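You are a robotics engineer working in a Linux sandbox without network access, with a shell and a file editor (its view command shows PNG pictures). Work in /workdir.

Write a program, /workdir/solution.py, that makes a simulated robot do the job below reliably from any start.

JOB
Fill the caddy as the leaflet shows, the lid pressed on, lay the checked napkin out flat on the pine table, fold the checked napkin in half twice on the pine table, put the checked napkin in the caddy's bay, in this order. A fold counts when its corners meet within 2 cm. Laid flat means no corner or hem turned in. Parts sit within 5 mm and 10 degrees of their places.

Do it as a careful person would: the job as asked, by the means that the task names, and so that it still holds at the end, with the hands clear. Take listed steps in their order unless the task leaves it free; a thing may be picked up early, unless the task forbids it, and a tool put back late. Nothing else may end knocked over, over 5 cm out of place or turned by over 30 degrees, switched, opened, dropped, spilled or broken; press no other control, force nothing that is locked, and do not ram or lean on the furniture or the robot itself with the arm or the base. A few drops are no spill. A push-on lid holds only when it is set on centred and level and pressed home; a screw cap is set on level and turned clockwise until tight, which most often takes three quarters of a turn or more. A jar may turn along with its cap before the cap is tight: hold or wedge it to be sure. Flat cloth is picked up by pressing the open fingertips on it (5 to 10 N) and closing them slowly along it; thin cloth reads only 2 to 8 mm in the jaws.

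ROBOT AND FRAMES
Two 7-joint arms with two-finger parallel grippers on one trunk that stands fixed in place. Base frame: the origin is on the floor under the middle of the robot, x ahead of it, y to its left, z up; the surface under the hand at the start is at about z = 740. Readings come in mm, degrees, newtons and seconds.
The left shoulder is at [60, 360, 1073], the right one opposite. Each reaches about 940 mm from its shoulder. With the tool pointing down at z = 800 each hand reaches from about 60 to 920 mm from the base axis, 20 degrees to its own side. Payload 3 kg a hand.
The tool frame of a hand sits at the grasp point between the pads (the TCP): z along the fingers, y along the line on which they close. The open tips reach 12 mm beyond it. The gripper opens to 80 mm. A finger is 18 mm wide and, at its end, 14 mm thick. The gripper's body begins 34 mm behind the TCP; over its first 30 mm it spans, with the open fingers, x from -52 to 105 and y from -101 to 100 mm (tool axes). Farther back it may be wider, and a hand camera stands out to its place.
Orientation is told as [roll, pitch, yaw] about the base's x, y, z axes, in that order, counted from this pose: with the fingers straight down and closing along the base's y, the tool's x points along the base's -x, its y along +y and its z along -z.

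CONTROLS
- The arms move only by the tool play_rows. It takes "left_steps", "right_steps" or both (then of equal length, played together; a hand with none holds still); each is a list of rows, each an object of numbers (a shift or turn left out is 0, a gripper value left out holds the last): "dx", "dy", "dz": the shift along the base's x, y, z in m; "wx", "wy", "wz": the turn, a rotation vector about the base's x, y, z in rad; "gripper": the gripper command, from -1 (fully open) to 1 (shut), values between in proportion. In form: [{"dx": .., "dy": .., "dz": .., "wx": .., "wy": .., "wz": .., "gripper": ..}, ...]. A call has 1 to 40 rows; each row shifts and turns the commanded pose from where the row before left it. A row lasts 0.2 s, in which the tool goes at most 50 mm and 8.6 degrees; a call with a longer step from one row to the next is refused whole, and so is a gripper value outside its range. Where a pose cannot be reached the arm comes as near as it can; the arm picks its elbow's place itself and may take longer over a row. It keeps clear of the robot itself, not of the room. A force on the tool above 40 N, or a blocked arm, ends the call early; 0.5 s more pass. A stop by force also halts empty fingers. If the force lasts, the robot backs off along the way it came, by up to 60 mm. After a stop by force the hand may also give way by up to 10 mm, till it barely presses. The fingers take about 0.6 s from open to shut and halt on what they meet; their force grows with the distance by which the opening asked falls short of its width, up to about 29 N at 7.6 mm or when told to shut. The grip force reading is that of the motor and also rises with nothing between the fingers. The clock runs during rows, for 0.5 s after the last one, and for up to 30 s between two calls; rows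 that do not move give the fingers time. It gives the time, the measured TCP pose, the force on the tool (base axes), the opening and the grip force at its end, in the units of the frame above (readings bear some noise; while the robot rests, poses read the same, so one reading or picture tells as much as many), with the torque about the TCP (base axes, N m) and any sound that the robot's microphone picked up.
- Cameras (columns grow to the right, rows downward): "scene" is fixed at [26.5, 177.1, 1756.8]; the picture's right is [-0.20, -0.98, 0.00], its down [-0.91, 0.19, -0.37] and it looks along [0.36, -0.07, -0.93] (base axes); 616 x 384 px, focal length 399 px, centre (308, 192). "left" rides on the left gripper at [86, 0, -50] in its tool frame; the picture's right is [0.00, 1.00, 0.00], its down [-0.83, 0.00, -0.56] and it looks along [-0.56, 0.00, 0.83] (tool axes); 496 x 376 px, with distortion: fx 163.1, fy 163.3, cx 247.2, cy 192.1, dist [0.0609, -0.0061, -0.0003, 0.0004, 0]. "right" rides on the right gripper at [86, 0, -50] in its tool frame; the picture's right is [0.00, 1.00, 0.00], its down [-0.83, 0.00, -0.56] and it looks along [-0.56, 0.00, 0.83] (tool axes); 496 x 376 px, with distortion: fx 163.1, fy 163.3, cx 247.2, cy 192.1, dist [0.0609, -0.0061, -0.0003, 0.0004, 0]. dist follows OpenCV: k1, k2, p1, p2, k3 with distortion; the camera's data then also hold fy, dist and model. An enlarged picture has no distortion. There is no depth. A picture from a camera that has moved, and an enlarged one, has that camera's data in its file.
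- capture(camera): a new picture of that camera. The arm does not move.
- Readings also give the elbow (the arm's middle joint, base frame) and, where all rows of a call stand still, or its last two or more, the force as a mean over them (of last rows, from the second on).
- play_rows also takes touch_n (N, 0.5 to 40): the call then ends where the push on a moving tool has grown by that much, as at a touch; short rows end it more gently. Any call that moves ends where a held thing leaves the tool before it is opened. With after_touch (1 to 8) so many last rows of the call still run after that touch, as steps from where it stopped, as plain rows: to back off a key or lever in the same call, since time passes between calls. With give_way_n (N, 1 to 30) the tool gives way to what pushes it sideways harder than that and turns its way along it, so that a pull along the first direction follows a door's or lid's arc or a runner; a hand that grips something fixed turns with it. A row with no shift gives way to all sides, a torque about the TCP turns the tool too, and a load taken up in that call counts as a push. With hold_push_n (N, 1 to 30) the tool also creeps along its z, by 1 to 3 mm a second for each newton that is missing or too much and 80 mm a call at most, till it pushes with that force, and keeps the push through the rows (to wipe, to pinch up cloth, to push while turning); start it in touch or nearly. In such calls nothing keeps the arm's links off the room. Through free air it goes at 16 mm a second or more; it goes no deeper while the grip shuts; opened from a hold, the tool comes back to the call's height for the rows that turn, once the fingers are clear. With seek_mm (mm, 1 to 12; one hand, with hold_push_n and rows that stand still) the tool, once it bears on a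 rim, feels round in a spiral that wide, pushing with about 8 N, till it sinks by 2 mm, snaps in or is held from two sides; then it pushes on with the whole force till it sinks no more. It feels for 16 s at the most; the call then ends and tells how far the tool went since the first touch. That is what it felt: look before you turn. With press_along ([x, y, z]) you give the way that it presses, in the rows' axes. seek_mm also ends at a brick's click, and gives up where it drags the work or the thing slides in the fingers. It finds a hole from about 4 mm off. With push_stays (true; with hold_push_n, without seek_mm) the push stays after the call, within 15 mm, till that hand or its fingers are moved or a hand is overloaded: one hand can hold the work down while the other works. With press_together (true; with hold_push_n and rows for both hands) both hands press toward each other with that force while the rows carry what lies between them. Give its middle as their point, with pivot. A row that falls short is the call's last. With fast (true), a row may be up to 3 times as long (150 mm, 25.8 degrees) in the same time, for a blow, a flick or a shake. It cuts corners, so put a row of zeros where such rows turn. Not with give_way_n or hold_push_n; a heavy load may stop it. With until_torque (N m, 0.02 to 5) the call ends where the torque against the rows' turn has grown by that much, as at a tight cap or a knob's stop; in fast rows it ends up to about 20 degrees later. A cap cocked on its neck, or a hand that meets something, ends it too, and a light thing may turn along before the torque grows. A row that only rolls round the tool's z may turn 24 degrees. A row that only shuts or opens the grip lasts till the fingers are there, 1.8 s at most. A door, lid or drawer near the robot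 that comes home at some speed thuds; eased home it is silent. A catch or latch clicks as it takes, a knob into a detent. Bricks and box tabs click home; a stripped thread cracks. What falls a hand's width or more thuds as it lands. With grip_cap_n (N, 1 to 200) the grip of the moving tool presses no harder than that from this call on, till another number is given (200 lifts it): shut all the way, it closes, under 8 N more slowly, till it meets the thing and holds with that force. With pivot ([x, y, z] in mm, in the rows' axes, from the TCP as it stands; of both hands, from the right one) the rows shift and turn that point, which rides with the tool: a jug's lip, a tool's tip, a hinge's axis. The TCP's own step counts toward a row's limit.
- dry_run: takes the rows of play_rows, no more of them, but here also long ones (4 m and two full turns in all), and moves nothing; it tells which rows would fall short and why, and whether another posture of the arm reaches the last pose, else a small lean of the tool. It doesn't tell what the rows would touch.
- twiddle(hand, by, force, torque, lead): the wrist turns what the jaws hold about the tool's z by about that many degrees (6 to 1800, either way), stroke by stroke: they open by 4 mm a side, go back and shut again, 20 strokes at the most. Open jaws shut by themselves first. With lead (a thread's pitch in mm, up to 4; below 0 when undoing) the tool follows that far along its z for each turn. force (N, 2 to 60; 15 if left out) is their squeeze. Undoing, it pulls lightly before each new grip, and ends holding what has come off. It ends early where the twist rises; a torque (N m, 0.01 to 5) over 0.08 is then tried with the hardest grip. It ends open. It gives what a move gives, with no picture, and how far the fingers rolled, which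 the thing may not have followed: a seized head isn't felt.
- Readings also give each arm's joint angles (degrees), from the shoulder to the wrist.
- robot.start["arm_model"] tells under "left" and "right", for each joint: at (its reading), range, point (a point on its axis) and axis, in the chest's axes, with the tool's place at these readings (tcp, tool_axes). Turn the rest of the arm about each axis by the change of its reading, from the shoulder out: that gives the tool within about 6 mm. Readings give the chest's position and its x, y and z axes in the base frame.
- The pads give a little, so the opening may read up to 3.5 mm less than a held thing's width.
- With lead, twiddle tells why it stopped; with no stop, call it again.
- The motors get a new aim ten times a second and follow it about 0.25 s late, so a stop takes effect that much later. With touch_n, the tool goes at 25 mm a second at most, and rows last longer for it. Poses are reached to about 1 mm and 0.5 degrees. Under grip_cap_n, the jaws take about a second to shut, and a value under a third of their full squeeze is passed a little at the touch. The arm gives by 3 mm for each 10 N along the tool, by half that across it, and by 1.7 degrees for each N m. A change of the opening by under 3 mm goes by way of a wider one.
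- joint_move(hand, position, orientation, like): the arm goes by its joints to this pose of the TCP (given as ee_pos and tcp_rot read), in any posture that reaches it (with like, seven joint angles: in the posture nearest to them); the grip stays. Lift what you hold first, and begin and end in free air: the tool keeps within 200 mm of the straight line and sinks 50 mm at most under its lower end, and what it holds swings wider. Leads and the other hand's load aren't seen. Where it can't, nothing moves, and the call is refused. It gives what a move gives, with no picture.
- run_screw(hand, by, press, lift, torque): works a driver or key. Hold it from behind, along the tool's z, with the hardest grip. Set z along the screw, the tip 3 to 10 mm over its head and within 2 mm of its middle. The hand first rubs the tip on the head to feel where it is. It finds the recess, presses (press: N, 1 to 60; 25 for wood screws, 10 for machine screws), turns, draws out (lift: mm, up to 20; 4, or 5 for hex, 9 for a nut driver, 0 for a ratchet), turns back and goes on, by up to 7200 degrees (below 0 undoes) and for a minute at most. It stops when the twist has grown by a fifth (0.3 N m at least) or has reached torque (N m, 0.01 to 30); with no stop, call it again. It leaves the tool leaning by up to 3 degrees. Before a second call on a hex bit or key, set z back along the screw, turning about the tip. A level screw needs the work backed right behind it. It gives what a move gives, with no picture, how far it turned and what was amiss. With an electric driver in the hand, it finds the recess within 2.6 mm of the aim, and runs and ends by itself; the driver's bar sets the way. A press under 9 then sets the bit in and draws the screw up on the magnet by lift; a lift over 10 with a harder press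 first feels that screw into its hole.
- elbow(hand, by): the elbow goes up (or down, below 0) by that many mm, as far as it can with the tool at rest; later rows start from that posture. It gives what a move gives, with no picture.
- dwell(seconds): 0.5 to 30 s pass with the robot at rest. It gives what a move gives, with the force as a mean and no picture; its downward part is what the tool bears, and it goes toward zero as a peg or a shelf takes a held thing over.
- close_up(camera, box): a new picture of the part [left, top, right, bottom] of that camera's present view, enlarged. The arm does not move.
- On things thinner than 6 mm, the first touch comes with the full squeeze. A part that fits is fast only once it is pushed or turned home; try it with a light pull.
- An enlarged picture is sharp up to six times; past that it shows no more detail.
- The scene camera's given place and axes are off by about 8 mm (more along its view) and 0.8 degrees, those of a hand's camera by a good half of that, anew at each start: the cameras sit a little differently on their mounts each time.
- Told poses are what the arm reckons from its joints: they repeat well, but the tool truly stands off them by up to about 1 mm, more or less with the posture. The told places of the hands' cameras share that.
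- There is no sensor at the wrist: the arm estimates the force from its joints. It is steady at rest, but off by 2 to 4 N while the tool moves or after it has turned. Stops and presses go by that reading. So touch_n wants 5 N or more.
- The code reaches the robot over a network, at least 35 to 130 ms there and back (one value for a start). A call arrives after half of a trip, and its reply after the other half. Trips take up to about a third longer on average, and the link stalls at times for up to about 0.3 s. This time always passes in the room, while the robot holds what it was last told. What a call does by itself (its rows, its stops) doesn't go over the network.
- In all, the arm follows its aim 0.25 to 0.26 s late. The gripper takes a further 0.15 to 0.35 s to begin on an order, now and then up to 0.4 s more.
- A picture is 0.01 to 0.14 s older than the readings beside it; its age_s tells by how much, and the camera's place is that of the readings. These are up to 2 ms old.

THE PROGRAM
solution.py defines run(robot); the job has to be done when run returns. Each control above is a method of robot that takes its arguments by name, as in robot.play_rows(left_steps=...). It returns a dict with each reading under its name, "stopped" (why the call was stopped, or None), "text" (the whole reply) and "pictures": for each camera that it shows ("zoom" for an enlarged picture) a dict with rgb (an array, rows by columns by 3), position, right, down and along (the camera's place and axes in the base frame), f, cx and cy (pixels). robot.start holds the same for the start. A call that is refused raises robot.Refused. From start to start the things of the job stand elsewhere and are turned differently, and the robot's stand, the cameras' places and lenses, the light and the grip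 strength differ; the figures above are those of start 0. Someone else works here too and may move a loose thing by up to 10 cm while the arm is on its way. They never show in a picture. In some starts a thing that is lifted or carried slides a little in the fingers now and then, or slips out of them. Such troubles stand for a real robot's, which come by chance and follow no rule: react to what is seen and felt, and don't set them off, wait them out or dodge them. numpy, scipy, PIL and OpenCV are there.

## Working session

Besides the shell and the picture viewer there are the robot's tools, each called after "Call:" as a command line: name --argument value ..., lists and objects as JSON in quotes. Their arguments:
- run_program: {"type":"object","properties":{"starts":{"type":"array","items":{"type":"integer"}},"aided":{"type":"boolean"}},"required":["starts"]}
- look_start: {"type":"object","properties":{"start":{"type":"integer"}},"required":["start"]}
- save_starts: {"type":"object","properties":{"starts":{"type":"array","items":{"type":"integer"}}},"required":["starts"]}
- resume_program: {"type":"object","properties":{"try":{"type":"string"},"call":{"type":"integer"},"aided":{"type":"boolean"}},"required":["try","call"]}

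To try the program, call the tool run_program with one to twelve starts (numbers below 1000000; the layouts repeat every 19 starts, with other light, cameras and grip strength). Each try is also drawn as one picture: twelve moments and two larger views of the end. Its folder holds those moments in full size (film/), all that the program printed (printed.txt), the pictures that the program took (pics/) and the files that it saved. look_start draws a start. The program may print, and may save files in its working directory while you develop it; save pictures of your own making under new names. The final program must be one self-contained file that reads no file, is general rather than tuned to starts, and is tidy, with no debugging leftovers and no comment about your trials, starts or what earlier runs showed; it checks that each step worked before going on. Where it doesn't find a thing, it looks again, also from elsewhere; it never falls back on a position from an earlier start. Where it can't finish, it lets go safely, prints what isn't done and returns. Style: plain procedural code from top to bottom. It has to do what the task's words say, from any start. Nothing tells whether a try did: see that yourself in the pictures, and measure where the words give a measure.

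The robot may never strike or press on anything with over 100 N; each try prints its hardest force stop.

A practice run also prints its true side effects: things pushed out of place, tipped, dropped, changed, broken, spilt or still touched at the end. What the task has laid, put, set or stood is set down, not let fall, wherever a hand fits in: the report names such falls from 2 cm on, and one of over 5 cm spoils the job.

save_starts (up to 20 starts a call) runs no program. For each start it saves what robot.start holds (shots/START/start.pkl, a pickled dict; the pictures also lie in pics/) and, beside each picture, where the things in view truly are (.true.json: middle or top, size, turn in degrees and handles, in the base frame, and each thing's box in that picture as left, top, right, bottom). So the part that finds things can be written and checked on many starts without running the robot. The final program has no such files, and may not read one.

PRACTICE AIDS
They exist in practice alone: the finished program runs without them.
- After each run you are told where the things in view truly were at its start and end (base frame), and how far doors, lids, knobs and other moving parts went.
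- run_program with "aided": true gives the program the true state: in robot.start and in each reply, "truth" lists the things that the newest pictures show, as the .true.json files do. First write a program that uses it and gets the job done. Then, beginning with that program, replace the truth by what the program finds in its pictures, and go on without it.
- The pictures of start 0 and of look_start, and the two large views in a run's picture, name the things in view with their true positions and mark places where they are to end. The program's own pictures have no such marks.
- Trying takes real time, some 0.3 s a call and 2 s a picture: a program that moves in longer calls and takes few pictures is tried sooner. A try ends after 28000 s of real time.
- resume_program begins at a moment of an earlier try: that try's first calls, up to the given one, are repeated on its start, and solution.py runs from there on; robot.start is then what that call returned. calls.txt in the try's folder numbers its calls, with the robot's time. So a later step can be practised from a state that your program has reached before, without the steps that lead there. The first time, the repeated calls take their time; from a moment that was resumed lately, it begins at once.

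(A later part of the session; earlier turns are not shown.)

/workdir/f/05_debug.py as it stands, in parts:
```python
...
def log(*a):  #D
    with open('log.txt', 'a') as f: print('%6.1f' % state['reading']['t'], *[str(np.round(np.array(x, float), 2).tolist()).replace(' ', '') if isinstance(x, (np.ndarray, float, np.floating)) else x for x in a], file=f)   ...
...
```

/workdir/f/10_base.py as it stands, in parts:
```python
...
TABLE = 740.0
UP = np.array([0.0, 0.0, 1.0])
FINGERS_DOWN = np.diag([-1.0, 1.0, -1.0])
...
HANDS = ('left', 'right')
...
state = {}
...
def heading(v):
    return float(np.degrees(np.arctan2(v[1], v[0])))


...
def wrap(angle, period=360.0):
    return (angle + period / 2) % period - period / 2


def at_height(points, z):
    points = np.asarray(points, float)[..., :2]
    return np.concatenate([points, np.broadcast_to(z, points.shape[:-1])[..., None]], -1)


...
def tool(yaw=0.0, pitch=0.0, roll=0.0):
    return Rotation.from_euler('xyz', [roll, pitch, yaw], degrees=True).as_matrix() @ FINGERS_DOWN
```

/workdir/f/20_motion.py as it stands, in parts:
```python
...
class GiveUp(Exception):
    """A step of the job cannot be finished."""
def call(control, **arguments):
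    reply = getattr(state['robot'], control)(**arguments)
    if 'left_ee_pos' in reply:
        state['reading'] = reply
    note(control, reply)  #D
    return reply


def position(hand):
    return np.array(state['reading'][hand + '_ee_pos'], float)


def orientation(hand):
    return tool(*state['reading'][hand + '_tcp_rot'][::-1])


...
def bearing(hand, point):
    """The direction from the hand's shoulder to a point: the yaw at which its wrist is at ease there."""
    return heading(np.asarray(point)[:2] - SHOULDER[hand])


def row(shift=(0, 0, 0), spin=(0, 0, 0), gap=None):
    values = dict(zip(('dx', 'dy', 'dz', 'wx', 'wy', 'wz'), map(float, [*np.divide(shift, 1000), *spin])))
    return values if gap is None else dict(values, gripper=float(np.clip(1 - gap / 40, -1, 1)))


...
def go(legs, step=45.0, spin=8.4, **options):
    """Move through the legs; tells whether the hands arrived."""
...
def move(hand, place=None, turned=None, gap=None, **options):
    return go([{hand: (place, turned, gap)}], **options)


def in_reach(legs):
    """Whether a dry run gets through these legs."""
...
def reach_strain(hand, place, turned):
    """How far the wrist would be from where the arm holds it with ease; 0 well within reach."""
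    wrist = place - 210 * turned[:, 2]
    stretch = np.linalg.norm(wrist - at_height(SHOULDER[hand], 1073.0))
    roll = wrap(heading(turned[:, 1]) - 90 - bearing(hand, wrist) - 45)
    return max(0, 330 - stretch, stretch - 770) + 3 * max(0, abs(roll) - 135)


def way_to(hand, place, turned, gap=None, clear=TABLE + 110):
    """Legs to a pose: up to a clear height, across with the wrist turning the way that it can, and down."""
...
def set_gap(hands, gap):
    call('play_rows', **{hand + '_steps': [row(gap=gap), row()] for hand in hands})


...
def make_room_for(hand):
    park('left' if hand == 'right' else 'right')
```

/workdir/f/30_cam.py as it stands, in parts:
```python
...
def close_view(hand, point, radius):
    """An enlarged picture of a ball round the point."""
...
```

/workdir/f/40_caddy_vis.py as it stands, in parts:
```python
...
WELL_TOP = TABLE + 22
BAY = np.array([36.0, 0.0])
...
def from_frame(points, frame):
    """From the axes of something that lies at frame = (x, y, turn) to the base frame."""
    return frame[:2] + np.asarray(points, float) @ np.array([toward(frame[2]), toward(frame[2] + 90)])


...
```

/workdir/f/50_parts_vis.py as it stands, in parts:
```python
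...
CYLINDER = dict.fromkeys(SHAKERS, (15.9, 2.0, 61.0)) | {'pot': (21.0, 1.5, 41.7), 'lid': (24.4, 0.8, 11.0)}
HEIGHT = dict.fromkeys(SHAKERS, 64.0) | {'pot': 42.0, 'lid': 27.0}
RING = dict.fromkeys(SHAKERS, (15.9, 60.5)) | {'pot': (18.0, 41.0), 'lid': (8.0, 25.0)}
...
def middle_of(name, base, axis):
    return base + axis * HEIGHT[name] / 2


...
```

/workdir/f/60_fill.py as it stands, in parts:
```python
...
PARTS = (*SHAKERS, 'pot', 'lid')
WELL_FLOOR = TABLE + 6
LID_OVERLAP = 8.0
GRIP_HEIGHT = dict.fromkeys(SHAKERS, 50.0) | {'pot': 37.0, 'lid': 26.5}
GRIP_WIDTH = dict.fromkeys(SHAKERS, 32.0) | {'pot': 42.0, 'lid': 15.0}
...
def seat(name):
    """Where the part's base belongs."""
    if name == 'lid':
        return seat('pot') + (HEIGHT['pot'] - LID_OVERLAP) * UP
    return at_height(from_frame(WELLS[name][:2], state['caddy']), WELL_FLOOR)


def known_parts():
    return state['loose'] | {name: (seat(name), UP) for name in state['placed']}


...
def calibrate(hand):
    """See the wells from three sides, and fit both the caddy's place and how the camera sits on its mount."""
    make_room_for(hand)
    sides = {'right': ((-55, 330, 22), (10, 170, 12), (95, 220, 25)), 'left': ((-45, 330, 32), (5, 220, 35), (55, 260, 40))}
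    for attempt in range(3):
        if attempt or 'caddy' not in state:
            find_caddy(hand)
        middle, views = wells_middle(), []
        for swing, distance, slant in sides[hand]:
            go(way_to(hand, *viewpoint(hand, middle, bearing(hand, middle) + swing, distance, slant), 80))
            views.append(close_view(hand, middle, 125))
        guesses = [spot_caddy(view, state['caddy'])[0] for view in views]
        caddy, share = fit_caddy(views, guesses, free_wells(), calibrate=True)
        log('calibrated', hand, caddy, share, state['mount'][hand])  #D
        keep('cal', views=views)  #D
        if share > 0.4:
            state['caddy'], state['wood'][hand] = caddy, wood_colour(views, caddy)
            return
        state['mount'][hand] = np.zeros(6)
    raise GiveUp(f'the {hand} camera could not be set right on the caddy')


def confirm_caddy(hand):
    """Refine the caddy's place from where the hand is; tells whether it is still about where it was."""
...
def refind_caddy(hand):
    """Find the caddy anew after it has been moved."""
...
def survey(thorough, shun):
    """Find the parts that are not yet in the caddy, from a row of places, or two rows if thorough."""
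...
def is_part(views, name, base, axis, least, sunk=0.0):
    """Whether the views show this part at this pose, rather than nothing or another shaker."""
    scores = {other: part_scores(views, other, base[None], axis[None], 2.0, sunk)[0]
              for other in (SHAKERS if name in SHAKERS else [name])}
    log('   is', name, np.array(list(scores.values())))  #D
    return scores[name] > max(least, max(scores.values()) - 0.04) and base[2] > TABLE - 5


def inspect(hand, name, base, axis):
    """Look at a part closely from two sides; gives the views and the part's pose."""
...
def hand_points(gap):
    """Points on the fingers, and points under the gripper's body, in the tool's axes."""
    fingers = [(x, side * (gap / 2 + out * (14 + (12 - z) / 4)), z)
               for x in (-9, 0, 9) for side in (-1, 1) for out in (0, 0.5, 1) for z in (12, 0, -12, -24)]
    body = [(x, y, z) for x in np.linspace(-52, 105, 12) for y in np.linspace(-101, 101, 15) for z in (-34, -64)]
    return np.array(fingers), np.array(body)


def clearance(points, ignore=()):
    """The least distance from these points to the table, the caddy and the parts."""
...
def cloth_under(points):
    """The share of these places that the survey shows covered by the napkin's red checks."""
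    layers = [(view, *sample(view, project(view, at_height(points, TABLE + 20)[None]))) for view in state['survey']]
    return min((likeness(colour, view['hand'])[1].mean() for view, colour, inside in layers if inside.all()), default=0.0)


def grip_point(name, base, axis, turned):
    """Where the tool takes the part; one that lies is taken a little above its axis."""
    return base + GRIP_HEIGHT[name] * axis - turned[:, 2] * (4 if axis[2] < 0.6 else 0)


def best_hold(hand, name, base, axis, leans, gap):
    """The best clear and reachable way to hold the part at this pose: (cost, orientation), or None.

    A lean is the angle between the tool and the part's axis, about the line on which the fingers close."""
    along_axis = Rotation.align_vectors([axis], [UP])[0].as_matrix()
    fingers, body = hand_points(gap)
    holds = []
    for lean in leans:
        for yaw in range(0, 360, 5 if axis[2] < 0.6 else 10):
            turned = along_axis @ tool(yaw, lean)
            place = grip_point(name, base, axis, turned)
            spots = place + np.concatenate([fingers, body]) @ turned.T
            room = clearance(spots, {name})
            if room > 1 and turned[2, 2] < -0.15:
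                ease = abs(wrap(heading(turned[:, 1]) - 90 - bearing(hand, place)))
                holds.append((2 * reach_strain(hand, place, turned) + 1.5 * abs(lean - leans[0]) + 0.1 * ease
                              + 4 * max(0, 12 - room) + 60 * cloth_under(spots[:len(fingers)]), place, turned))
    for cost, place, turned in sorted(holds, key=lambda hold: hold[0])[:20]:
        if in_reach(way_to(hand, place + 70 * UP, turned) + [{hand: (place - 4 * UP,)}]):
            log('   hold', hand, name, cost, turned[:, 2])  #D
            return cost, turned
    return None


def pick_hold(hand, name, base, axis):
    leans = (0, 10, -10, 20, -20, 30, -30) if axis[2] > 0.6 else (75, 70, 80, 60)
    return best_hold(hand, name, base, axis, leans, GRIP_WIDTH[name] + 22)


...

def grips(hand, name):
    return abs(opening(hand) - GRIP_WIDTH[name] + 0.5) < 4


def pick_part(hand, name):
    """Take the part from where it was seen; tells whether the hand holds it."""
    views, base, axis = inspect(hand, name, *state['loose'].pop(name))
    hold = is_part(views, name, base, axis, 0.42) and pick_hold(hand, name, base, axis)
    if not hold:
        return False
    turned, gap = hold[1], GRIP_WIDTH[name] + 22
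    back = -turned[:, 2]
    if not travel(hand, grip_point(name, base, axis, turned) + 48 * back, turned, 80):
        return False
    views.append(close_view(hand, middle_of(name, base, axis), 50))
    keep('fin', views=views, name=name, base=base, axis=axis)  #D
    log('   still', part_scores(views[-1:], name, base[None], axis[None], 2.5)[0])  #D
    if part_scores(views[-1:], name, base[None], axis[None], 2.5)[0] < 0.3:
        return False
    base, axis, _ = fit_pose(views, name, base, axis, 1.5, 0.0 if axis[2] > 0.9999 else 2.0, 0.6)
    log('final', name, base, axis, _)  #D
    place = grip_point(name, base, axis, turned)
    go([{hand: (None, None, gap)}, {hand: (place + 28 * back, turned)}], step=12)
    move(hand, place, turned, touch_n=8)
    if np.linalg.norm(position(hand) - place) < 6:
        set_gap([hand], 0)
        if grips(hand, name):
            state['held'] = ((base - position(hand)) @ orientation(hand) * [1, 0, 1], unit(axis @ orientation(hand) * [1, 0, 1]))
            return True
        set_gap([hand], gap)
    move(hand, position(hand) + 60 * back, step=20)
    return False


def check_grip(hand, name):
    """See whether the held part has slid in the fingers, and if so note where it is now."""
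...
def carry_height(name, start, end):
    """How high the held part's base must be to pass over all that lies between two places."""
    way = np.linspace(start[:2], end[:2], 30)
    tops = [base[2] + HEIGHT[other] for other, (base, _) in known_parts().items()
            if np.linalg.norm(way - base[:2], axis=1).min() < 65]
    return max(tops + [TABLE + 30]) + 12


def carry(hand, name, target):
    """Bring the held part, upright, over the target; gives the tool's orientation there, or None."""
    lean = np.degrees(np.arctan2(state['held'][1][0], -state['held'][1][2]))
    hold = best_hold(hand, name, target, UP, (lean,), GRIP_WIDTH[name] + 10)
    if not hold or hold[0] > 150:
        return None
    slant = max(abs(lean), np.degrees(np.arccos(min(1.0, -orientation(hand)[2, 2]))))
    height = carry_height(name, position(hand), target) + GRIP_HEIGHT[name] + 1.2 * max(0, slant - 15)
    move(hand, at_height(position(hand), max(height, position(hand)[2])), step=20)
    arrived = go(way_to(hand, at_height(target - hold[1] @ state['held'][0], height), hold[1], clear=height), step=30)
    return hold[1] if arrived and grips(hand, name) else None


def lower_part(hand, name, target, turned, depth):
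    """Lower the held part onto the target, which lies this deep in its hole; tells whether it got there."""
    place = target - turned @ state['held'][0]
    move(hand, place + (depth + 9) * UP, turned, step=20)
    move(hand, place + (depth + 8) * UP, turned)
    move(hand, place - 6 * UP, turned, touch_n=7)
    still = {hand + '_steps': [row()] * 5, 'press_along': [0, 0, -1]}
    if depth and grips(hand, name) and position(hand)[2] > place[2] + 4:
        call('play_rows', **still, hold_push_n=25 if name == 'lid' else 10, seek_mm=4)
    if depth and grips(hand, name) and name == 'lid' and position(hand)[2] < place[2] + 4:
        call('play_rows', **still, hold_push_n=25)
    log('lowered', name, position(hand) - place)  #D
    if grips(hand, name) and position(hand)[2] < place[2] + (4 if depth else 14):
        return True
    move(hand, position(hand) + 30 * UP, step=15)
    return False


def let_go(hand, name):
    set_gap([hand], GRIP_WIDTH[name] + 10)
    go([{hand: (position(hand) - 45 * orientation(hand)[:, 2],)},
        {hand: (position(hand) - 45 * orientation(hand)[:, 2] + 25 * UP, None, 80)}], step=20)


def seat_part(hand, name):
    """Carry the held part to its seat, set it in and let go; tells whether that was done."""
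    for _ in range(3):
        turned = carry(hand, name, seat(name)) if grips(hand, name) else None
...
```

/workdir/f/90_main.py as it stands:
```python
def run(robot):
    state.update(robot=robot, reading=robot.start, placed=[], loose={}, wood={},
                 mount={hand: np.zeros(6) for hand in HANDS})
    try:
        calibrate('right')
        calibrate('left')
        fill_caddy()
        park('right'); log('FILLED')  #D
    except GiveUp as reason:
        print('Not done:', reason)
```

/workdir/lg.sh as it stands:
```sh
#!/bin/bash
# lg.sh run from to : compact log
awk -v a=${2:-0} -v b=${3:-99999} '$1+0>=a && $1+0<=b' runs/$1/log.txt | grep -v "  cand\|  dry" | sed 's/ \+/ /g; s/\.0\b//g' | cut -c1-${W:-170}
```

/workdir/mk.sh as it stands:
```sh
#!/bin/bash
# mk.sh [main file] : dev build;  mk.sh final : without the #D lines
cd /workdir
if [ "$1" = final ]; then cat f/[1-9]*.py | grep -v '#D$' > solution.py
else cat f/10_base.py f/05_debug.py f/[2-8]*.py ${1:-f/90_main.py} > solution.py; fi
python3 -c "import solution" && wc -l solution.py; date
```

View /workdir/runs/011_start3/film.png

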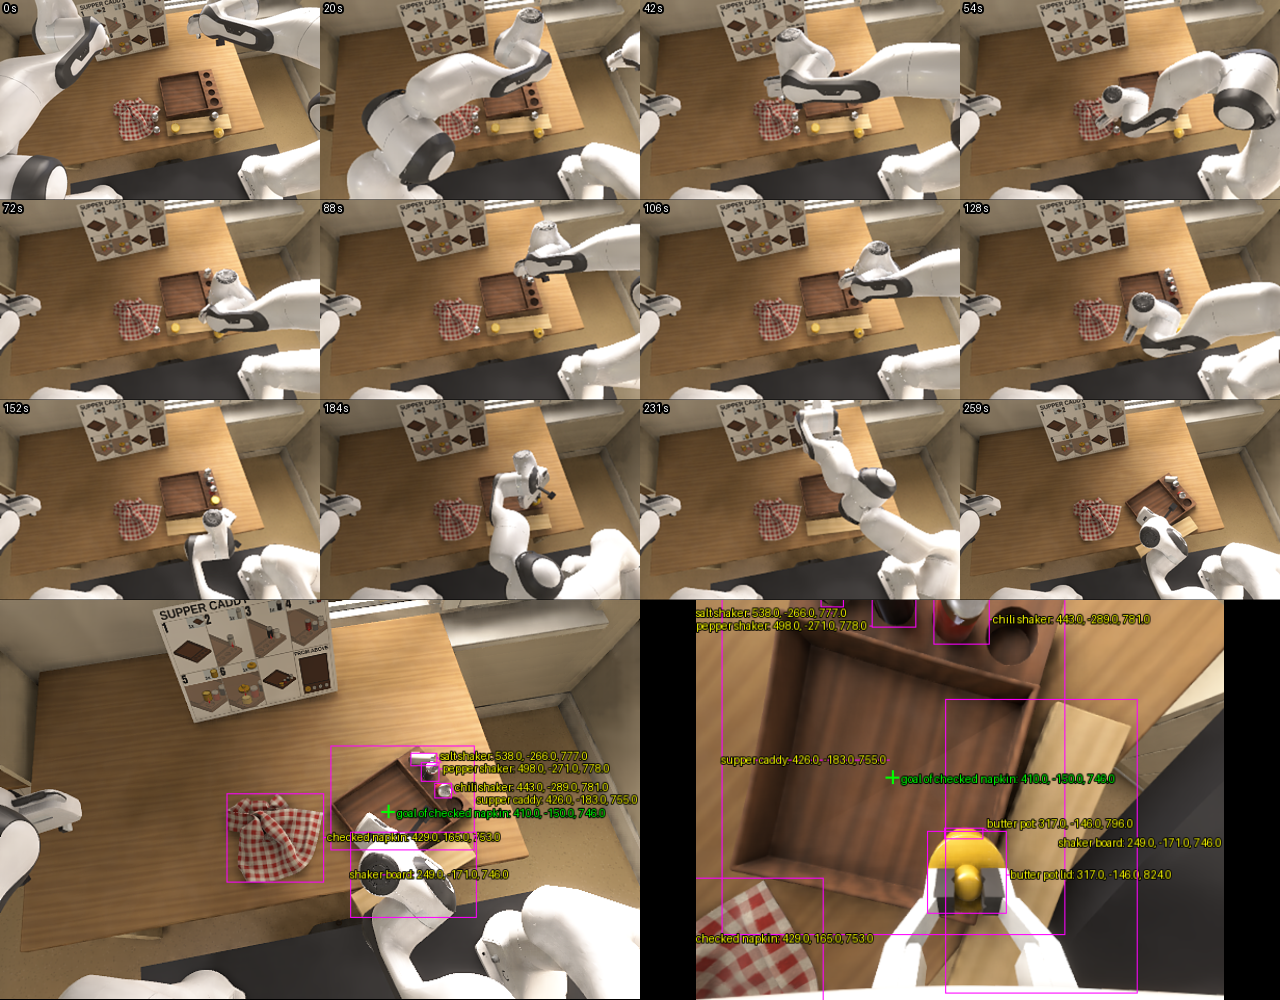

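```bash
cd /workdir && ./lg.sh 011_start3 138 151 | cut -c1-140; grep -h "hold " runs/011_start*/log.txt | awk '$5>24' | cut -c1-70 | tr '\n' ';'; echo; grep -h "  is \|still" runs/011_start[2569]/log.txt runs/011_start1[78]/log.txt| cut -c10- | tr -s ' \n' ' '; echo; grep -h "grip " runs/011*/log.txt | cut -c8- | awk '{print $2,$3,$4}' | tr '\n' ';'; grep -c "snap" runs/011*/log.txt; grep -h "lowered lid" runs/011*/log.txt
```

```text
 143.3 #136 R[277.5,-269.8,868.8][-0.5,9.8,68.3] F[1,0.4,-0.5] g80 {'right hand out of reach, approached as far as the arm can': 'row 4 (row
 145.2 #138 R[243.1,-248.6,871.2][0.1,11.4,30.2] F[1.1,0.4,0.4] g80 {'right hand out of reach, approached as far as the arm can': 'row 6 (ro
 145.2 inspect lid [265.63,-232.8,747.42] [-0.33,0.03,0.94] 0.92
 145.2 is lid [0.92]
 145.2 hold right lid 87.12 [-0.08,-0.35,-0.93]
 146.9 #141 R[260.6,-215.4,817.7][-14.2,16,34.6] F[0.1,1.4,1.9] g80 
 146.9 still 0.69
 146.9 final lid [265.7,-232.55,747.22] [-0.34,0,0.94] 0.91
 148.7 #143 R[258.7,-222.7,797.9][-14.2,15.3,34.6] F[1.7,1.1,0.7] g36.8 
 150.4 #144 R[256.2,-232.6,772.5][-14.2,15.3,34] F[-0.5,0.7,-0.5] g36.8 
 123.5    hold right pot 38.65 [-0.0,-0.0,-1.0]; 134.0    hold right lid 30.25 [-0.23,0.12,-0.97]; 140.2    hold right lid 53.07 [-0.29,0.06,-0.96]; 148.2    hold right lid 33.06 [-0.41,-0.15,-0.9]; 132.7    hold right pot 36.97 [0.0,0.0,-1.0]; 144.7    hold right lid 30.16 [-0.28,0.15,-0.95]; 153.3    hold right lid 45.08 [-0.27,0.14,-0.95]; 161.1    hold right lid 38.85 [-0.39,0.32,-0.86]; 133.9    hold right pot 38.35 [0.0,0.0,-1.0]; 126.8    hold right pot 38.98 [0.0,0.0,-1.0]; 137.7    hold right lid 54.89 [-0.18,-0.32,-0.93]; 145.2    hold right lid 87.12 [-0.08,-0.35,-0.93]; 151.7    hold right lid 37.19 [-0.4,-0.33,-0.86]; 161.8    hold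 right lid 38.36 [-0.4,-0.33,-0.86]; 185.0    hold right lid 37.78 [-0.4,-0.33,-0.86]; 208.3    hold right lid 29.48 [-0.45,-0.26,-0.86]; 215.7    hold right lid 29.79 [-0.45,-0.26,-0.86]; 221.6    hold right lid 29.65 [-0.45,-0.26,-0.86]; 122.8    hold right pot 37.53 [0.11,-0.13,-0.99]; 122.1    hold right pot 44.59 [0.11,-0.13,-0.99]; 133.7    hold right pot 37.55 [0.11,-0.13,-0.99];
 is salt [0.81,0.51,0.37] still 0.91 is salt [0.87,0.4,0.4] is pepper [0.37,0.88,0.37] still 0.86 is pepper [0.31,0.67,0.31] is chili [0.28,0.28,0.71] still 0.7 is chili [0.28,0.28,0.7] is pot [0.93] still 0.95 is pot [0.97] is lid [0.87] still 0.79 is lid [0.84] is salt [0.84,0.36,0.36] still 0.89 is salt [0.87,0.39,0.39] is pepper [0.4,0.94,0.4] still 0.92 is pepper [0.29,0.65,0.29] is chili [0.3,0.3,0.75] still 0.73 is chili [0.28,0.28,0.74] is pot [0.89] still 0.92 is pot [0.95] is lid [0.89] still 0.9 is lid [0.88] is salt [0.77,0.36,0.33] still 0.77 is salt [0.78,0.46,0.36] is pepper [0.33,0.78,0.33] still 0.79 is pepper [0.32,0.7,0.32] is chili [0.33,0.33,0.89] still 0.82 is chili [0.3,0.3,0.76] is pot [0.64] still 0.68 is pot [0.89] is lid [0.83] still 0.91 is lid [0.72] is salt [0.66,0.28,0.27] still 0.57 is salt [0.81,0.39,0.36] is pepper [0.36,0.85,0.36] still 0.84 is pepper [0.33,0.75,0.33] is chili [0.33,0.33,0.9] still 0.87 is chili [0.36,0.36,0.82] is pot [0.8] still 0.82 is pot [0.61] is lid [0.64] still 0.57 is lid [0.69] is salt [0.88,0.4,0.36] still 0.89 is salt [0.9,0.4,0.4] is pepper [0.39,0.91,0.39] still 0.9 is pepper [0.32,0.72,0.32] is chili [0.34,0.34,0.89] still 0.91 is chili [0.29,0.29,0.78] is pot [0.8] still 0.95 is pot [0.94] is lid [0.81] still 0.71 is lid [0.67] is salt [0.84,0.35,0.35] still 0.87 is salt [0.88,0.39,0.39] is pepper [0.39,0.92,0.39] still 0.89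 is pepper [0.35,0.7,0.35] is chili [0.33,0.33,0.85] still 0.88 is chili [0.3,0.3,0.78] is pot [0.97] still 0.97 is pot [0.96] is lid [0.9] still 0.69 is lid [0.7] 
salt 0.62 0.67;pepper 0.62 0.66;chili 0.65 0.68;pot 0.92 0.95;salt 0.65 0.75;pepper 0.72 0.74;chili 0.66 0.77;pot 0.96 0.96;salt 0.74 0.78;pepper 0.62 0.64;chili 0.67 0.69;pot 0.96 0.97;salt 0.68 0.77;pepper 0.71 0.75;chili 0.7 0.74;pot 0.94 0.96;salt 0.72 0.72;pepper 0.56 0.6;chili 0.6 0.59;pot 0.94 0.94;salt 0.58 0.65;pepper 0.68 0.68;chili 0.61 0.79;pot 0.81 0.93;salt 0.62 0.68;pepper 0.66 0.66;chili 0.81 0.81;pot 0.96 0.95;runs/011_start10/log.txt:0
runs/011_start17/log.txt:1
runs/011_start18/log.txt:1
runs/011_start2/log.txt:1
runs/011_start3/log.txt:1
runs/011_start5/log.txt:1
runs/011_start6/log.txt:1
runs/011_start9/log.txt:1
 163.7 lowered lid [2.2,-1.18,1.83]
 170.3 lowered lid [0.28,-0.94,1.79]
 168.9 lowered lid [1.56,1.44,-0.39]
 160.8 lowered lid [1.12,0.05,6.21]
 184.1 lowered lid [0.26,0.89,6.01]
 207.4 lowered lid [-0.87,-0.85,5.71]
 214.8 lowered lid [4.06,1.07,33.81]
 220.7 lowered lid [2.76,0.42,33.91]
 227.1 lowered lid [3.86,-0.58,33.61]
 233.9 lowered lid [4.45,-0.28,33.51]
 242.0 lowered lid [3.18,-1.21,33.71]
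 251.2 lowered lid [2.37,0.99,34.11]
 258.4 lowered lid [0.74,0.1,39.91]
 158.2 lowered lid [2.31,0.22,0.93]
 160.8 lowered lid [0.78,0.83,0.88]
 172.7 lowered lid [0.75,-1.1,0.0]
```

```bash
cd /workdir && python3 - <<'E'
s=open('f/60_fill.py').read()
a=s.index('def best_hold('); b=s.index('def grips(')
s=s[:a]+'''def holds_for(hand, name, base, axis, lean=None):
    """Clear ways to hold the part at this pose, the easiest first: (cost, place, orientation).

    The lean is the angle between the tool and the part's axis, about the line on which the fingers close;
    it is given for a part that is already held."""
    leans = [lean] if lean is not None else (75, 70, 80) if axis[2] < 0.6 else (0, 10, -10, 20, -20)
    along_axis = Rotation.align_vectors([axis], [UP])[0].as_matrix()
    fingers, body = hand_points(GRIP_WIDTH[name] + (22 if lean is None else 10))
    holds = []
    for angle in leans:
        for yaw in range(0, 360, 5 if axis[2] < 0.6 else 10):
            turned = along_axis @ tool(yaw, angle)
            place = grip_point(name, base, axis, turned)
            spots = place + np.concatenate([fingers, body]) @ turned.T
            room = clearance(spots, {name})
            if room > 1 and turned[2, 2] < -0.15:
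                ease = abs(wrap(heading(turned[:, 1]) - 90 - bearing(hand, place)))
                holds.append((2 * reach_strain(hand, place, turned) + 1.5 * abs(angle - leans[0]) + 0.1 * ease
                              + 4 * max(0, 12 - room) + 60 * cloth_under(spots[:len(fingers)]), place, turned))
    return sorted((hold for hold in holds if hold[0] < 200), key=lambda hold: hold[0])


def reachable_hold(hand, holds):
    for cost, place, turned in holds[:20]:
        if in_reach(way_to(hand, place + 70 * UP, turned) + [{hand: (place - 4 * UP,)}]):
            log('   hold', hand, cost, turned[:, 2])  #D
            return turned
    return None


def hands_for(name):
    """The hands that have a clear hold on the part: the right one first, unless the left has it clearly easier."""
    holds = {hand: holds_for(hand, name, *state['loose'][name]) for hand in HANDS}
    return sorted((hand for hand in HANDS if holds[hand]), key=lambda hand: holds[hand][0][0] + 20 * (hand == 'left'))


'''+s[b:]
s=s.replace('''    views, base, axis = inspect(hand, name, *state['loose'].pop(name))
    hold = is_part(views, name, base, axis, 0.42) and pick_hold(hand, name, base, axis)
    if not hold:
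        return False
    turned, gap = hold[1], GRIP_WIDTH[name] + 22
    back = -turned[:, 2]
''','''    make_room_for(hand)
    views, base, axis = inspect(hand, name, *state['loose'].pop(name))
    turned = reachable_hold(hand, holds_for(hand, name, base, axis)) if is_part(views, name, base, axis, 0.45) else None
    if turned is None:
        return False
    gap, back = GRIP_WIDTH[name] + 22, -turned[:, 2]
''')
s=s.replace("[0] < 0.3:\n        return False\n    base, axis, _ = fit_pose","[0] < 0.35:\n        return False\n    base, axis, _ = fit_pose")
s=s.replace("'lid': 26.5}","'lid': 27.0}")
a=s.index('def carry(')
s=s[:a]+'''def carry(hand, name, target):
    """Bring the held part, upright, over the target; gives the tool's orientation there, or None."""
    lean = np.degrees(np.arctan2(state['held'][1][0], -state['held'][1][2]))
    turned = reachable_hold(hand, holds_for(hand, name, target, UP, lean)) if grips(hand, name) else None
    if turned is None:
        return None
    slant = max(abs(lean), np.degrees(np.arccos(min(1.0, -orientation(hand)[2, 2]))))
    height = carry_height(name, position(hand), target) + GRIP_HEIGHT[name] + 1.2 * max(0, slant - 15)
    arrived = (move(hand, at_height(position(hand), max(height, position(hand)[2])), step=20)
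               and go(way_to(hand, at_height(target - turned @ state['held'][0], height), turned, clear=height), step=30))
    return turned if arrived and grips(hand, name) else None


def lower_part(hand, name, target, turned, depth):
    """Lower the held part onto the target, which lies this deep in its hole; tells whether it got there."""
    place = target - turned @ state['held'][0]
    move(hand, place + (depth + 14) * UP, turned, step=20)
    move(hand, place + (depth + 13) * UP, turned)
    move(hand, place - 8 * UP, turned, touch_n=7)
    if depth and grips(hand, name) and position(hand)[2] > place[2] + (1 if name == 'lid' else 4) and 'snap' not in state['reading']['text']:
        call('play_rows', **{hand + '_steps': [row()] * 5}, press_along=[0, 0, -1], seek_mm=4, hold_push_n=25 if name == 'lid' else 10)
    log('lowered', name, position(hand) - place)  #D
    if grips(hand, name) and position(hand)[2] < place[2] + (6 if depth > LID_OVERLAP else 14):
        return True
    move(hand, position(hand) + 30 * UP, step=15)
    return False


def let_go(hand, name):
    set_gap([hand], GRIP_WIDTH[name] + 10)
    clear = position(hand) - 45 * orientation(hand)[:, 2]
    go([{hand: (clear,)}, {hand: (clear + 25 * UP, None, 80)}], step=20)


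def seat_part(hand, name):
    """Carry the held part to its seat, set it in and let go; tells whether that was done."""
    for _ in range(3):
        turned = carry(hand, name, seat(name))
        if turned is None:
            return False
        if not confirm_caddy(hand):
            refind_caddy(hand)
            continue
        if name != 'lid':
            check_grip(hand, name)
        if lower_part(hand, name, seat(name), turned, LID_OVERLAP if name == 'lid' else WELL_TOP - WELL_FLOOR):
            let_go(hand, name)
            return True
    return False


def stand_aside(hand, name):
    """Stand the held part in the bay or beside the caddy, from where it can be taken afresh."""
    spots = [at_height(from_frame(BAY + (10, side), state['caddy']), WELL_FLOOR) for side in (0, 60, -60)]
    spots += [at_height(state['caddy'][:2] + way, TABLE) for way in ((0, -220), (200, 0))]
    for spot in spots:
        if all(np.linalg.norm((base - spot)[:2]) > 55 for base, _ in known_parts().values()):
            turned = carry(hand, name, spot)
            if turned is not None and lower_part(hand, name, spot, turned, 0):
                state['loose'][name] = (spot, UP)
                return let_go(hand, name)
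    if grips(hand, name):
        raise GiveUp(f'no place was found for the {name}')


def press_lid(hand):
    """Press on the knob with shut fingers; tells whether the lid then stands as low as when it is home."""
    home = seat('lid') + (HEIGHT['lid'] + 12) * UP
    turned = reachable_hold(hand, holds_for(hand, 'lid', seat('lid'), UP))
    if turned is None or not go([{hand: (home + 30 * UP, turned, 0)}, {hand: (home + 18 * UP,)}], step=20):
        return False
    if not move(hand, home - 6 * UP, touch_n=6) or state['reading']['stopped']:
        call('play_rows', **{hand + '_steps': [row()] * 8}, press_along=[0, 0, -1], hold_push_n=25)
    height = position(hand)[2] - home[2]
    log('lid height', height)  #D
    go([{hand: (home + 40 * UP,)}, {hand: (home + 70 * UP, None, 80)}], step=20)
    return abs(height) < 3.5


def sits_right(hand, name):
    """Whether the part is seen upright in its well, from where the hand is or else from two sides."""
    sunk = WELL_TOP - WELL_FLOOR
    return (is_part([close_view(hand, seat(name) + 0.7 * HEIGHT[name] * UP, 50)], name, seat(name), UP, 0.45, sunk)
            or is_part(inspect(hand, name, seat(name), UP)[0], name, seat(name), UP, 0.4, sunk))


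def clear_round(name):
    """Move the nearest other loose part out of the gripper's way."""
    others = [other for other in state['loose'] if other != name and hands_for(other)]
    if others:
        other = min(others, key=lambda other: np.linalg.norm(state['loose'][other][0] - grip_point(name, *state['loose'][name], FINGERS_DOWN)))
        hand = hands_for(other)[0]
        if pick_part(hand, other):
            stand_aside(hand, other)


def fill_caddy():
    for name in PARTS:
        shun = []
        for attempt in range(8):
            if name not in state['loose']:
                survey(attempt > 1, shun if attempt % 2 == 0 else [])
            last_seen = middle_of(name, *state['loose'].setdefault(name, (seat(name), UP)))
            hands = hands_for(name)
            if not hands:
                clear_round(name)
                continue
            hand = hands[attempt // 3 % len(hands)]
            if not pick_part(hand, name):
                shun = [last_seen]
            elif not seat_part(hand, name):
                stand_aside(hand, name)
            elif press_lid(hand) if name == 'lid' else sits_right(hand, name):
                state['placed'].append(name)
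                break
        else:
            raise GiveUp(f'the {name} is not in its place in the caddy')


'''
open('f/60_fill.py','w').write(s)
E
./mk.sh
```

```text
949 solution.py
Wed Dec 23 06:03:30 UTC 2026
```

Call:
run_program --starts '[10,3,4,7,8,12,14,15]' --aided true

```text
start 10: the program ran to its end; ended at 193 s after 151 calls; force stops 0; side effects: caddy pot is still touched; picture: runs/012_start10/film.png
truly, at the start (base frame, mm): supper caddy middle [543.0, -201.0, 755.0], turned -88.0 degrees; chili shaker middle [422.0, 23.0, 772.0], turned -87.0 degrees; salt shaker middle [366.0, 25.0, 756.0], turned -178.0 degrees; pepper shaker middle [311.0, -310.0, 772.0], turned -152.0 degrees; butter pot middle [369.0, -399.0, 761.0], turned 124.0 degrees; butter pot lid middle [340.0, -207.0, 765.0], turned -13.0 degrees; checked napkin middle [534.0, 144.0, 756.0], its own corners [[560.0, 173.0, 740.0], [602.0, 145.0, 759.0], [515.0, 40.0, 741.0], [441.0, 237.0, 741.0]], 33% lying open; pine table top [695.0, 100.0, 740.0], turned 90.0 degrees; caddy's bay top [542.0, -165.0, 746.0], turned 92.0 degrees; shaker board middle [370.0, -185.0, 746.0], turned -90.0 degrees; caddy leaflet middle [866.0, 28.0, 873.0], turned -110.0 degrees
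truly, at the end (base frame, mm): supper caddy middle [543.0, -201.0, 755.0], turned -88.0 degrees; chili shaker middle [524.0, -312.0, 778.0], turned -127.0 degrees; salt shaker middle [626.0, -309.0, 778.0], turned -56.0 degrees; pepper shaker middle [574.0, -311.0, 778.0], turned -152.0 degrees; butter pot middle [370.0, -399.0, 761.0], turned 124.0 degrees; butter pot lid middle [340.0, -207.0, 765.0], turned -13.0 degrees; checked napkin middle [534.0, 144.0, 756.0], its own corners [[560.0, 173.0, 740.0], [602.0, 145.0, 759.0], [515.0, 40.0, 741.0], [441.0, 237.0, 741.0]], 33% lying open; pine table top [695.0, 100.0, 740.0], turned 90.0 degrees; caddy's bay top [542.0, -165.0, 746.0], turned 92.0 degrees; shaker board middle [370.0, -185.0, 746.0], turned -90.0 degrees
Not done: no place was found for the pot

start 3: the program ran to its end; ended at 267 s after 253 calls; force stops 0; side effects: none; picture: runs/012_start3/film.png
truly, at the start (base frame, mm): supper caddy middle [495.0, -141.0, 755.0], turned -90.0 degrees; chili shaker middle [322.0, 65.0, 772.0], turned -96.0 degrees; salt shaker middle [391.0, 62.0, 772.0], turned 69.0 degrees; pepper shaker middle [338.0, -220.0, 784.0], turned -128.0 degrees; butter pot middle [319.0, -25.0, 773.0], turned -136.0 degrees; butter pot lid middle [260.0, -232.0, 760.0], turned 118.0 degrees; checked napkin middle [430.0, 166.0, 754.0], its own corners [[460.0, 203.0, 741.0], [522.0, 127.0, 752.0], [435.0, 25.0, 743.0], [324.0, 224.0, 741.0]], 35% lying open; pine table top [645.0, 150.0, 740.0], turned 90.0 degrees; caddy's bay top [495.0, -105.0, 746.0], turned 90.0 degrees; caddy leaflet middle [890.0, 123.0, 873.0], turned -86.0 degrees; shaker board middle [320.0, -144.0, 746.0], turned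 -94.0 degrees
truly, at the end (base frame, mm): supper caddy middle [495.0, -141.0, 755.0], turned -90.0 degrees; chili shaker middle [473.0, -252.0, 778.0], turned -145.0 degrees; salt shaker middle [574.0, -252.0, 778.0], turned 59.0 degrees; pepper shaker middle [523.0, -252.0, 778.0], turned -148.0 degrees; butter pot middle [421.0, -252.0, 767.0], turned -136.0 degrees; butter pot lid middle [421.0, -252.0, 795.0], turned 103.0 degrees; checked napkin middle [429.0, 165.0, 754.0], its own corners [[460.0, 203.0, 741.0], [522.0, 127.0, 752.0], [451.0, 16.0, 741.0], [324.0, 224.0, 741.0]], 38% lying open; pine table top [645.0, 150.0, 740.0], turned 90.0 degrees; caddy's bay top [495.0, -105.0, 746.0], turned 90.0 degrees

start 4: the program ran to its end; ended at 197 s after 157 calls; force stops 0; side effects: none; picture: runs/012_start4/film.png
truly, at the start (base frame, mm): supper caddy middle [544.0, -106.0, 755.0], turned -87.0 degrees; chili shaker middle [367.0, 45.0, 784.0], turned -90.0 degrees; salt shaker middle [376.0, -69.0, 784.0], turned 171.0 degrees; pepper shaker middle [312.0, 57.0, 772.0], turned -54.0 degrees; butter pot middle [427.0, 111.0, 761.0], turned -26.0 degrees; butter pot lid middle [351.0, -190.0, 765.0], turned -166.0 degrees; checked napkin middle [549.0, 302.0, 755.0], its own corners [[588.0, 322.0, 741.0], [623.0, 239.0, 742.0], [554.0, 177.0, 742.0], [468.0, 418.0, 741.0]], 36% lying open; pine table top [695.0, 200.0, 740.0], turned 90.0 degrees; caddy's bay top [542.0, -70.0, 746.0], turned 93.0 degrees; shaker board middle [367.0, -87.0, 746.0], turned -90.0 degrees
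truly, at the end (base frame, mm): supper caddy middle [544.0, -106.0, 755.0], turned -87.0 degrees; chili shaker middle [526.0, -217.0, 778.0], turned -120.0 degrees; salt shaker middle [628.0, -212.0, 778.0], turned 140.0 degrees; pepper shaker middle [577.0, -215.0, 778.0], turned -74.0 degrees; butter pot middle [472.0, -219.0, 767.0], turned -127.0 degrees; butter pot lid middle [472.0, -219.0, 795.0], turned -176.0 degrees; checked napkin middle [549.0, 302.0, 755.0], its own corners [[588.0, 322.0, 741.0], [623.0, 239.0, 742.0], [554.0, 177.0, 742.0], [468.0, 418.0, 741.0]], 36% lying open; pine table top [695.0, 200.0, 740.0], turned 90.0 degrees; caddy's bay top [542.0, -70.0, 746.0], turned 93.0 degrees

start 7: the program ran to its end; ended at 164 s after 135 calls; force stops 0; side effects: none; picture: runs/012_start7/film.png
truly, at the start (base frame, mm): supper caddy middle [545.0, -41.0, 755.0], turned -90.0 degrees; chili shaker middle [378.0, 22.0, 784.0], turned -17.0 degrees; salt shaker middle [401.0, -70.0, 784.0], turned -13.0 degrees; pepper shaker middle [398.0, 147.0, 772.0], turned 16.0 degrees; butter pot middle [346.0, -175.0, 773.0], turned 81.0 degrees; butter pot lid middle [430.0, -245.0, 753.0], turned -72.0 degrees; checked napkin middle [533.0, 320.0, 757.0], its own corners [[563.0, 352.0, 741.0], [618.0, 285.0, 741.0], [550.0, 188.0, 741.0], [442.0, 408.0, 741.0]], 32% lying open; pine table top [695.0, 250.0, 740.0], turned 90.0 degrees; caddy's bay top [545.0, -5.0, 746.0], turned 90.0 degrees; shaker board middle [370.0, -35.0, 746.0], turned -90.0 degrees; caddy leaflet middle [893.0, 189.0, 873.0], turned -76.0 degrees
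truly, at the end (base frame, mm): supper caddy middle [545.0, -41.0, 755.0], turned -90.0 degrees; chili shaker middle [523.0, -152.0, 778.0], turned -47.0 degrees; salt shaker middle [624.0, -152.0, 778.0], turned -32.0 degrees; pepper shaker middle [572.0, -152.0, 778.0], turned 46.0 degrees; butter pot middle [471.0, -152.0, 767.0], turned 101.0 degrees; butter pot lid middle [471.0, -152.0, 795.0], turned -62.0 degrees; checked napkin middle [533.0, 320.0, 757.0], its own corners [[563.0, 352.0, 741.0], [618.0, 285.0, 741.0], [550.0, 188.0, 741.0], [442.0, 408.0, 741.0]], 32% lying open; pine table top [695.0, 250.0, 740.0], turned 90.0 degrees; caddy's bay top [545.0, -5.0, 746.0], turned 90.0 degrees

start 8: the program ran to its end; ended at 327 s after 287 calls; force stops 0; side effects: none; picture: runs/012_start8/film.png
truly, at the start (base frame, mm): supper caddy middle [545.0, -91.0, 755.0], turned -90.0 degrees; chili shaker middle [323.0, 92.0, 772.0], turned 6.0 degrees; salt shaker middle [316.0, -39.0, 772.0], turned -146.0 degrees; pepper shaker middle [397.0, -79.0, 784.0], turned 127.0 degrees; butter pot middle [403.0, -287.0, 761.0], turned 41.0 degrees; butter pot lid middle [394.0, -216.0, 765.0], turned -94.0 degrees; checked napkin middle [556.0, 272.0, 756.0], its own corners [[591.0, 307.0, 741.0], [641.0, 222.0, 767.0], [581.0, 155.0, 741.0], [453.0, 373.0, 741.0]], 35% lying open; pine table top [695.0, 200.0, 740.0], turned 90.0 degrees; caddy's bay top [545.0, -55.0, 746.0], turned 90.0 degrees; shaker board middle [370.0, -85.0, 746.0], turned -90.0 degrees; caddy leaflet middle [904.0, 130.0, 873.0], turned -93.0 degrees
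truly, at the end (base frame, mm): supper caddy middle [545.0, -91.0, 755.0], turned -90.0 degrees; chili shaker middle [521.0, -203.0, 778.0], turned -34.0 degrees; salt shaker middle [624.0, -202.0, 778.0], turned -126.0 degrees; pepper shaker middle [572.0, -202.0, 778.0], turned 103.0 degrees; checked napkin middle [556.0, 272.0, 756.0], its own corners [[591.0, 307.0, 741.0], [641.0, 222.0, 767.0], [581.0, 155.0, 741.0], [453.0, 373.0, 741.0]], 35% lying open; pine table top [695.0, 200.0, 740.0], turned 90.0 degrees; caddy's bay top [545.0, -55.0, 746.0], turned 90.0 degrees; caddy leaflet middle [904.0, 130.0, 873.0], turned -93.0 degrees; shaker board middle [370.0, -85.0, 746.0], turned -90.0 degrees
Not done: the pot is not in its place in the caddy

start 12: the program ran to its end; ended at 218 s after 152 calls; force stops 0; side effects: none; picture: runs/012_start12/film.png
truly, at the start (base frame, mm): supper caddy middle [595.0, -41.0, 755.0], turned -89.0 degrees; chili shaker middle [451.0, 182.0, 772.0], turned 135.0 degrees; salt shaker middle [417.0, -239.0, 772.0], turned 16.0 degrees; pepper shaker middle [367.0, 113.0, 772.0], turned -115.0 degrees; butter pot middle [399.0, -27.0, 773.0], turned 13.0 degrees; butter pot lid middle [432.0, -105.0, 765.0], turned 83.0 degrees; checked napkin middle [608.0, 323.0, 755.0], its own corners [[644.0, 355.0, 741.0], [705.0, 296.0, 762.0], [588.0, 259.0, 741.0], [535.0, 434.0, 742.0]], 32% lying open; pine table top [745.0, 250.0, 740.0], turned 90.0 degrees; caddy's bay top [595.0, -5.0, 746.0], turned 91.0 degrees; shaker board middle [424.0, -21.0, 746.0], turned -89.0 degrees
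truly, at the end (base frame, mm): supper caddy middle [596.0, -40.0, 755.0], turned -89.0 degrees; chili shaker middle [574.0, -151.0, 778.0], turned 105.0 degrees; salt shaker middle [678.0, -151.0, 778.0], turned 37.0 degrees; pepper shaker middle [625.0, -152.0, 778.0], turned -154.0 degrees; butter pot middle [521.0, -151.0, 767.0], turned 40.0 degrees; butter pot lid middle [521.0, -151.0, 795.0], turned 74.0 degrees; checked napkin middle [608.0, 323.0, 755.0], its own corners [[644.0, 355.0, 741.0], [705.0, 296.0, 762.0], [588.0, 259.0, 741.0], [535.0, 434.0, 742.0]], 32% lying open; pine table top [745.0, 250.0, 740.0], turned 90.0 degrees; caddy's bay top [595.0, -4.0, 746.0], turned 91.0 degrees

start 14: the program ran to its end; ended at 218 s after 153 calls; force stops 0; side effects: none; picture: runs/012_start14/film.png
truly, at the start (base frame, mm): supper caddy middle [595.0, -91.0, 755.0], turned -92.0 degrees; chili shaker middle [389.0, -236.0, 784.0], turned 14.0 degrees; salt shaker middle [413.0, 112.0, 772.0], turned 170.0 degrees; pepper shaker middle [367.0, -296.0, 772.0], turned -76.0 degrees; butter pot middle [407.0, -152.0, 773.0], turned -169.0 degrees; butter pot lid middle [469.0, -301.0, 753.0], turned -154.0 degrees; checked napkin middle [542.0, 312.0, 759.0], its own corners [[576.0, 342.0, 741.0], [618.0, 285.0, 780.0], [543.0, 241.0, 741.0], [453.0, 407.0, 741.0]], 22% lying open; pine table top [745.0, 200.0, 740.0], turned 90.0 degrees; caddy's bay top [596.0, -55.0, 746.0], turned 88.0 degrees; shaker board middle [420.0, -85.0, 746.0], turned -90.0 degrees
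truly, at the end (base frame, mm): supper caddy middle [594.0, -90.0, 755.0], turned -94.0 degrees; chili shaker middle [565.0, -200.0, 778.0], turned 14.0 degrees; salt shaker middle [667.0, -205.0, 778.0], turned 130.0 degrees; pepper shaker middle [616.0, -202.0, 778.0], turned 143.0 degrees; butter pot middle [510.0, -194.0, 767.0], turned -140.0 degrees; butter pot lid middle [510.0, -194.0, 795.0], turned -164.0 degrees; checked napkin middle [542.0, 312.0, 759.0], its own corners [[576.0, 342.0, 741.0], [618.0, 285.0, 780.0], [543.0, 241.0, 741.0], [453.0, 407.0, 741.0]], 22% lying open; pine table top [745.0, 200.0, 740.0], turned 90.0 degrees; caddy's bay top [596.0, -54.0, 746.0], turned 86.0 degrees

start 15: the program ran to its end; ended at 354 s after 230 calls; force stops 0; side effects: none; picture: runs/012_start15/film.png
truly, at the start (base frame, mm): supper caddy middle [595.0, -71.0, 755.0], turned 178.0 degrees; chili shaker middle [335.0, -74.0, 784.0], turned 99.0 degrees; salt shaker middle [389.0, -326.0, 772.0], turned -140.0 degrees; pepper shaker middle [323.0, -349.0, 772.0], turned -43.0 degrees; butter pot middle [373.0, 68.0, 761.0], turned 71.0 degrees; butter pot lid middle [525.0, -266.0, 753.0], turned -44.0 degrees; checked napkin middle [488.0, 237.0, 755.0], its own corners [[529.0, 264.0, 741.0], [577.0, 213.0, 757.0], [498.0, 108.0, 741.0], [393.0, 334.0, 741.0]], 34% lying open; pine table top [695.0, 150.0, 740.0], turned 90.0 degrees; caddy's bay top [631.0, -72.0, 746.0], turned -2.0 degrees; shaker board middle [370.0, -135.0, 746.0], turned -90.0 degrees; caddy leaflet middle [910.0, 131.0, 873.0], turned -80.0 degrees
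truly, at the end (base frame, mm): supper caddy middle [592.0, -70.0, 755.0], turned 177.0 degrees; chili shaker middle [335.0, -74.0, 784.0], turned 99.0 degrees; butter pot middle [638.0, -73.0, 767.0], turned 52.0 degrees; butter pot lid middle [525.0, -266.0, 753.0], turned -44.0 degrees; checked napkin middle [488.0, 237.0, 755.0], its own corners [[529.0, 264.0, 741.0], [577.0, 213.0, 757.0], [498.0, 108.0, 741.0], [393.0, 334.0, 741.0]], 34% lying open; pine table top [695.0, 150.0, 740.0], turned 90.0 degrees; caddy's bay top [628.0, -72.0, 746.0], turned -3.0 degrees; shaker board middle [370.0, -135.0, 746.0], turned -90.0 degrees; caddy leaflet middle [910.0, 131.0, 873.0], turned -80.0 degrees
Not done: the salt is not in its place in the caddy
```

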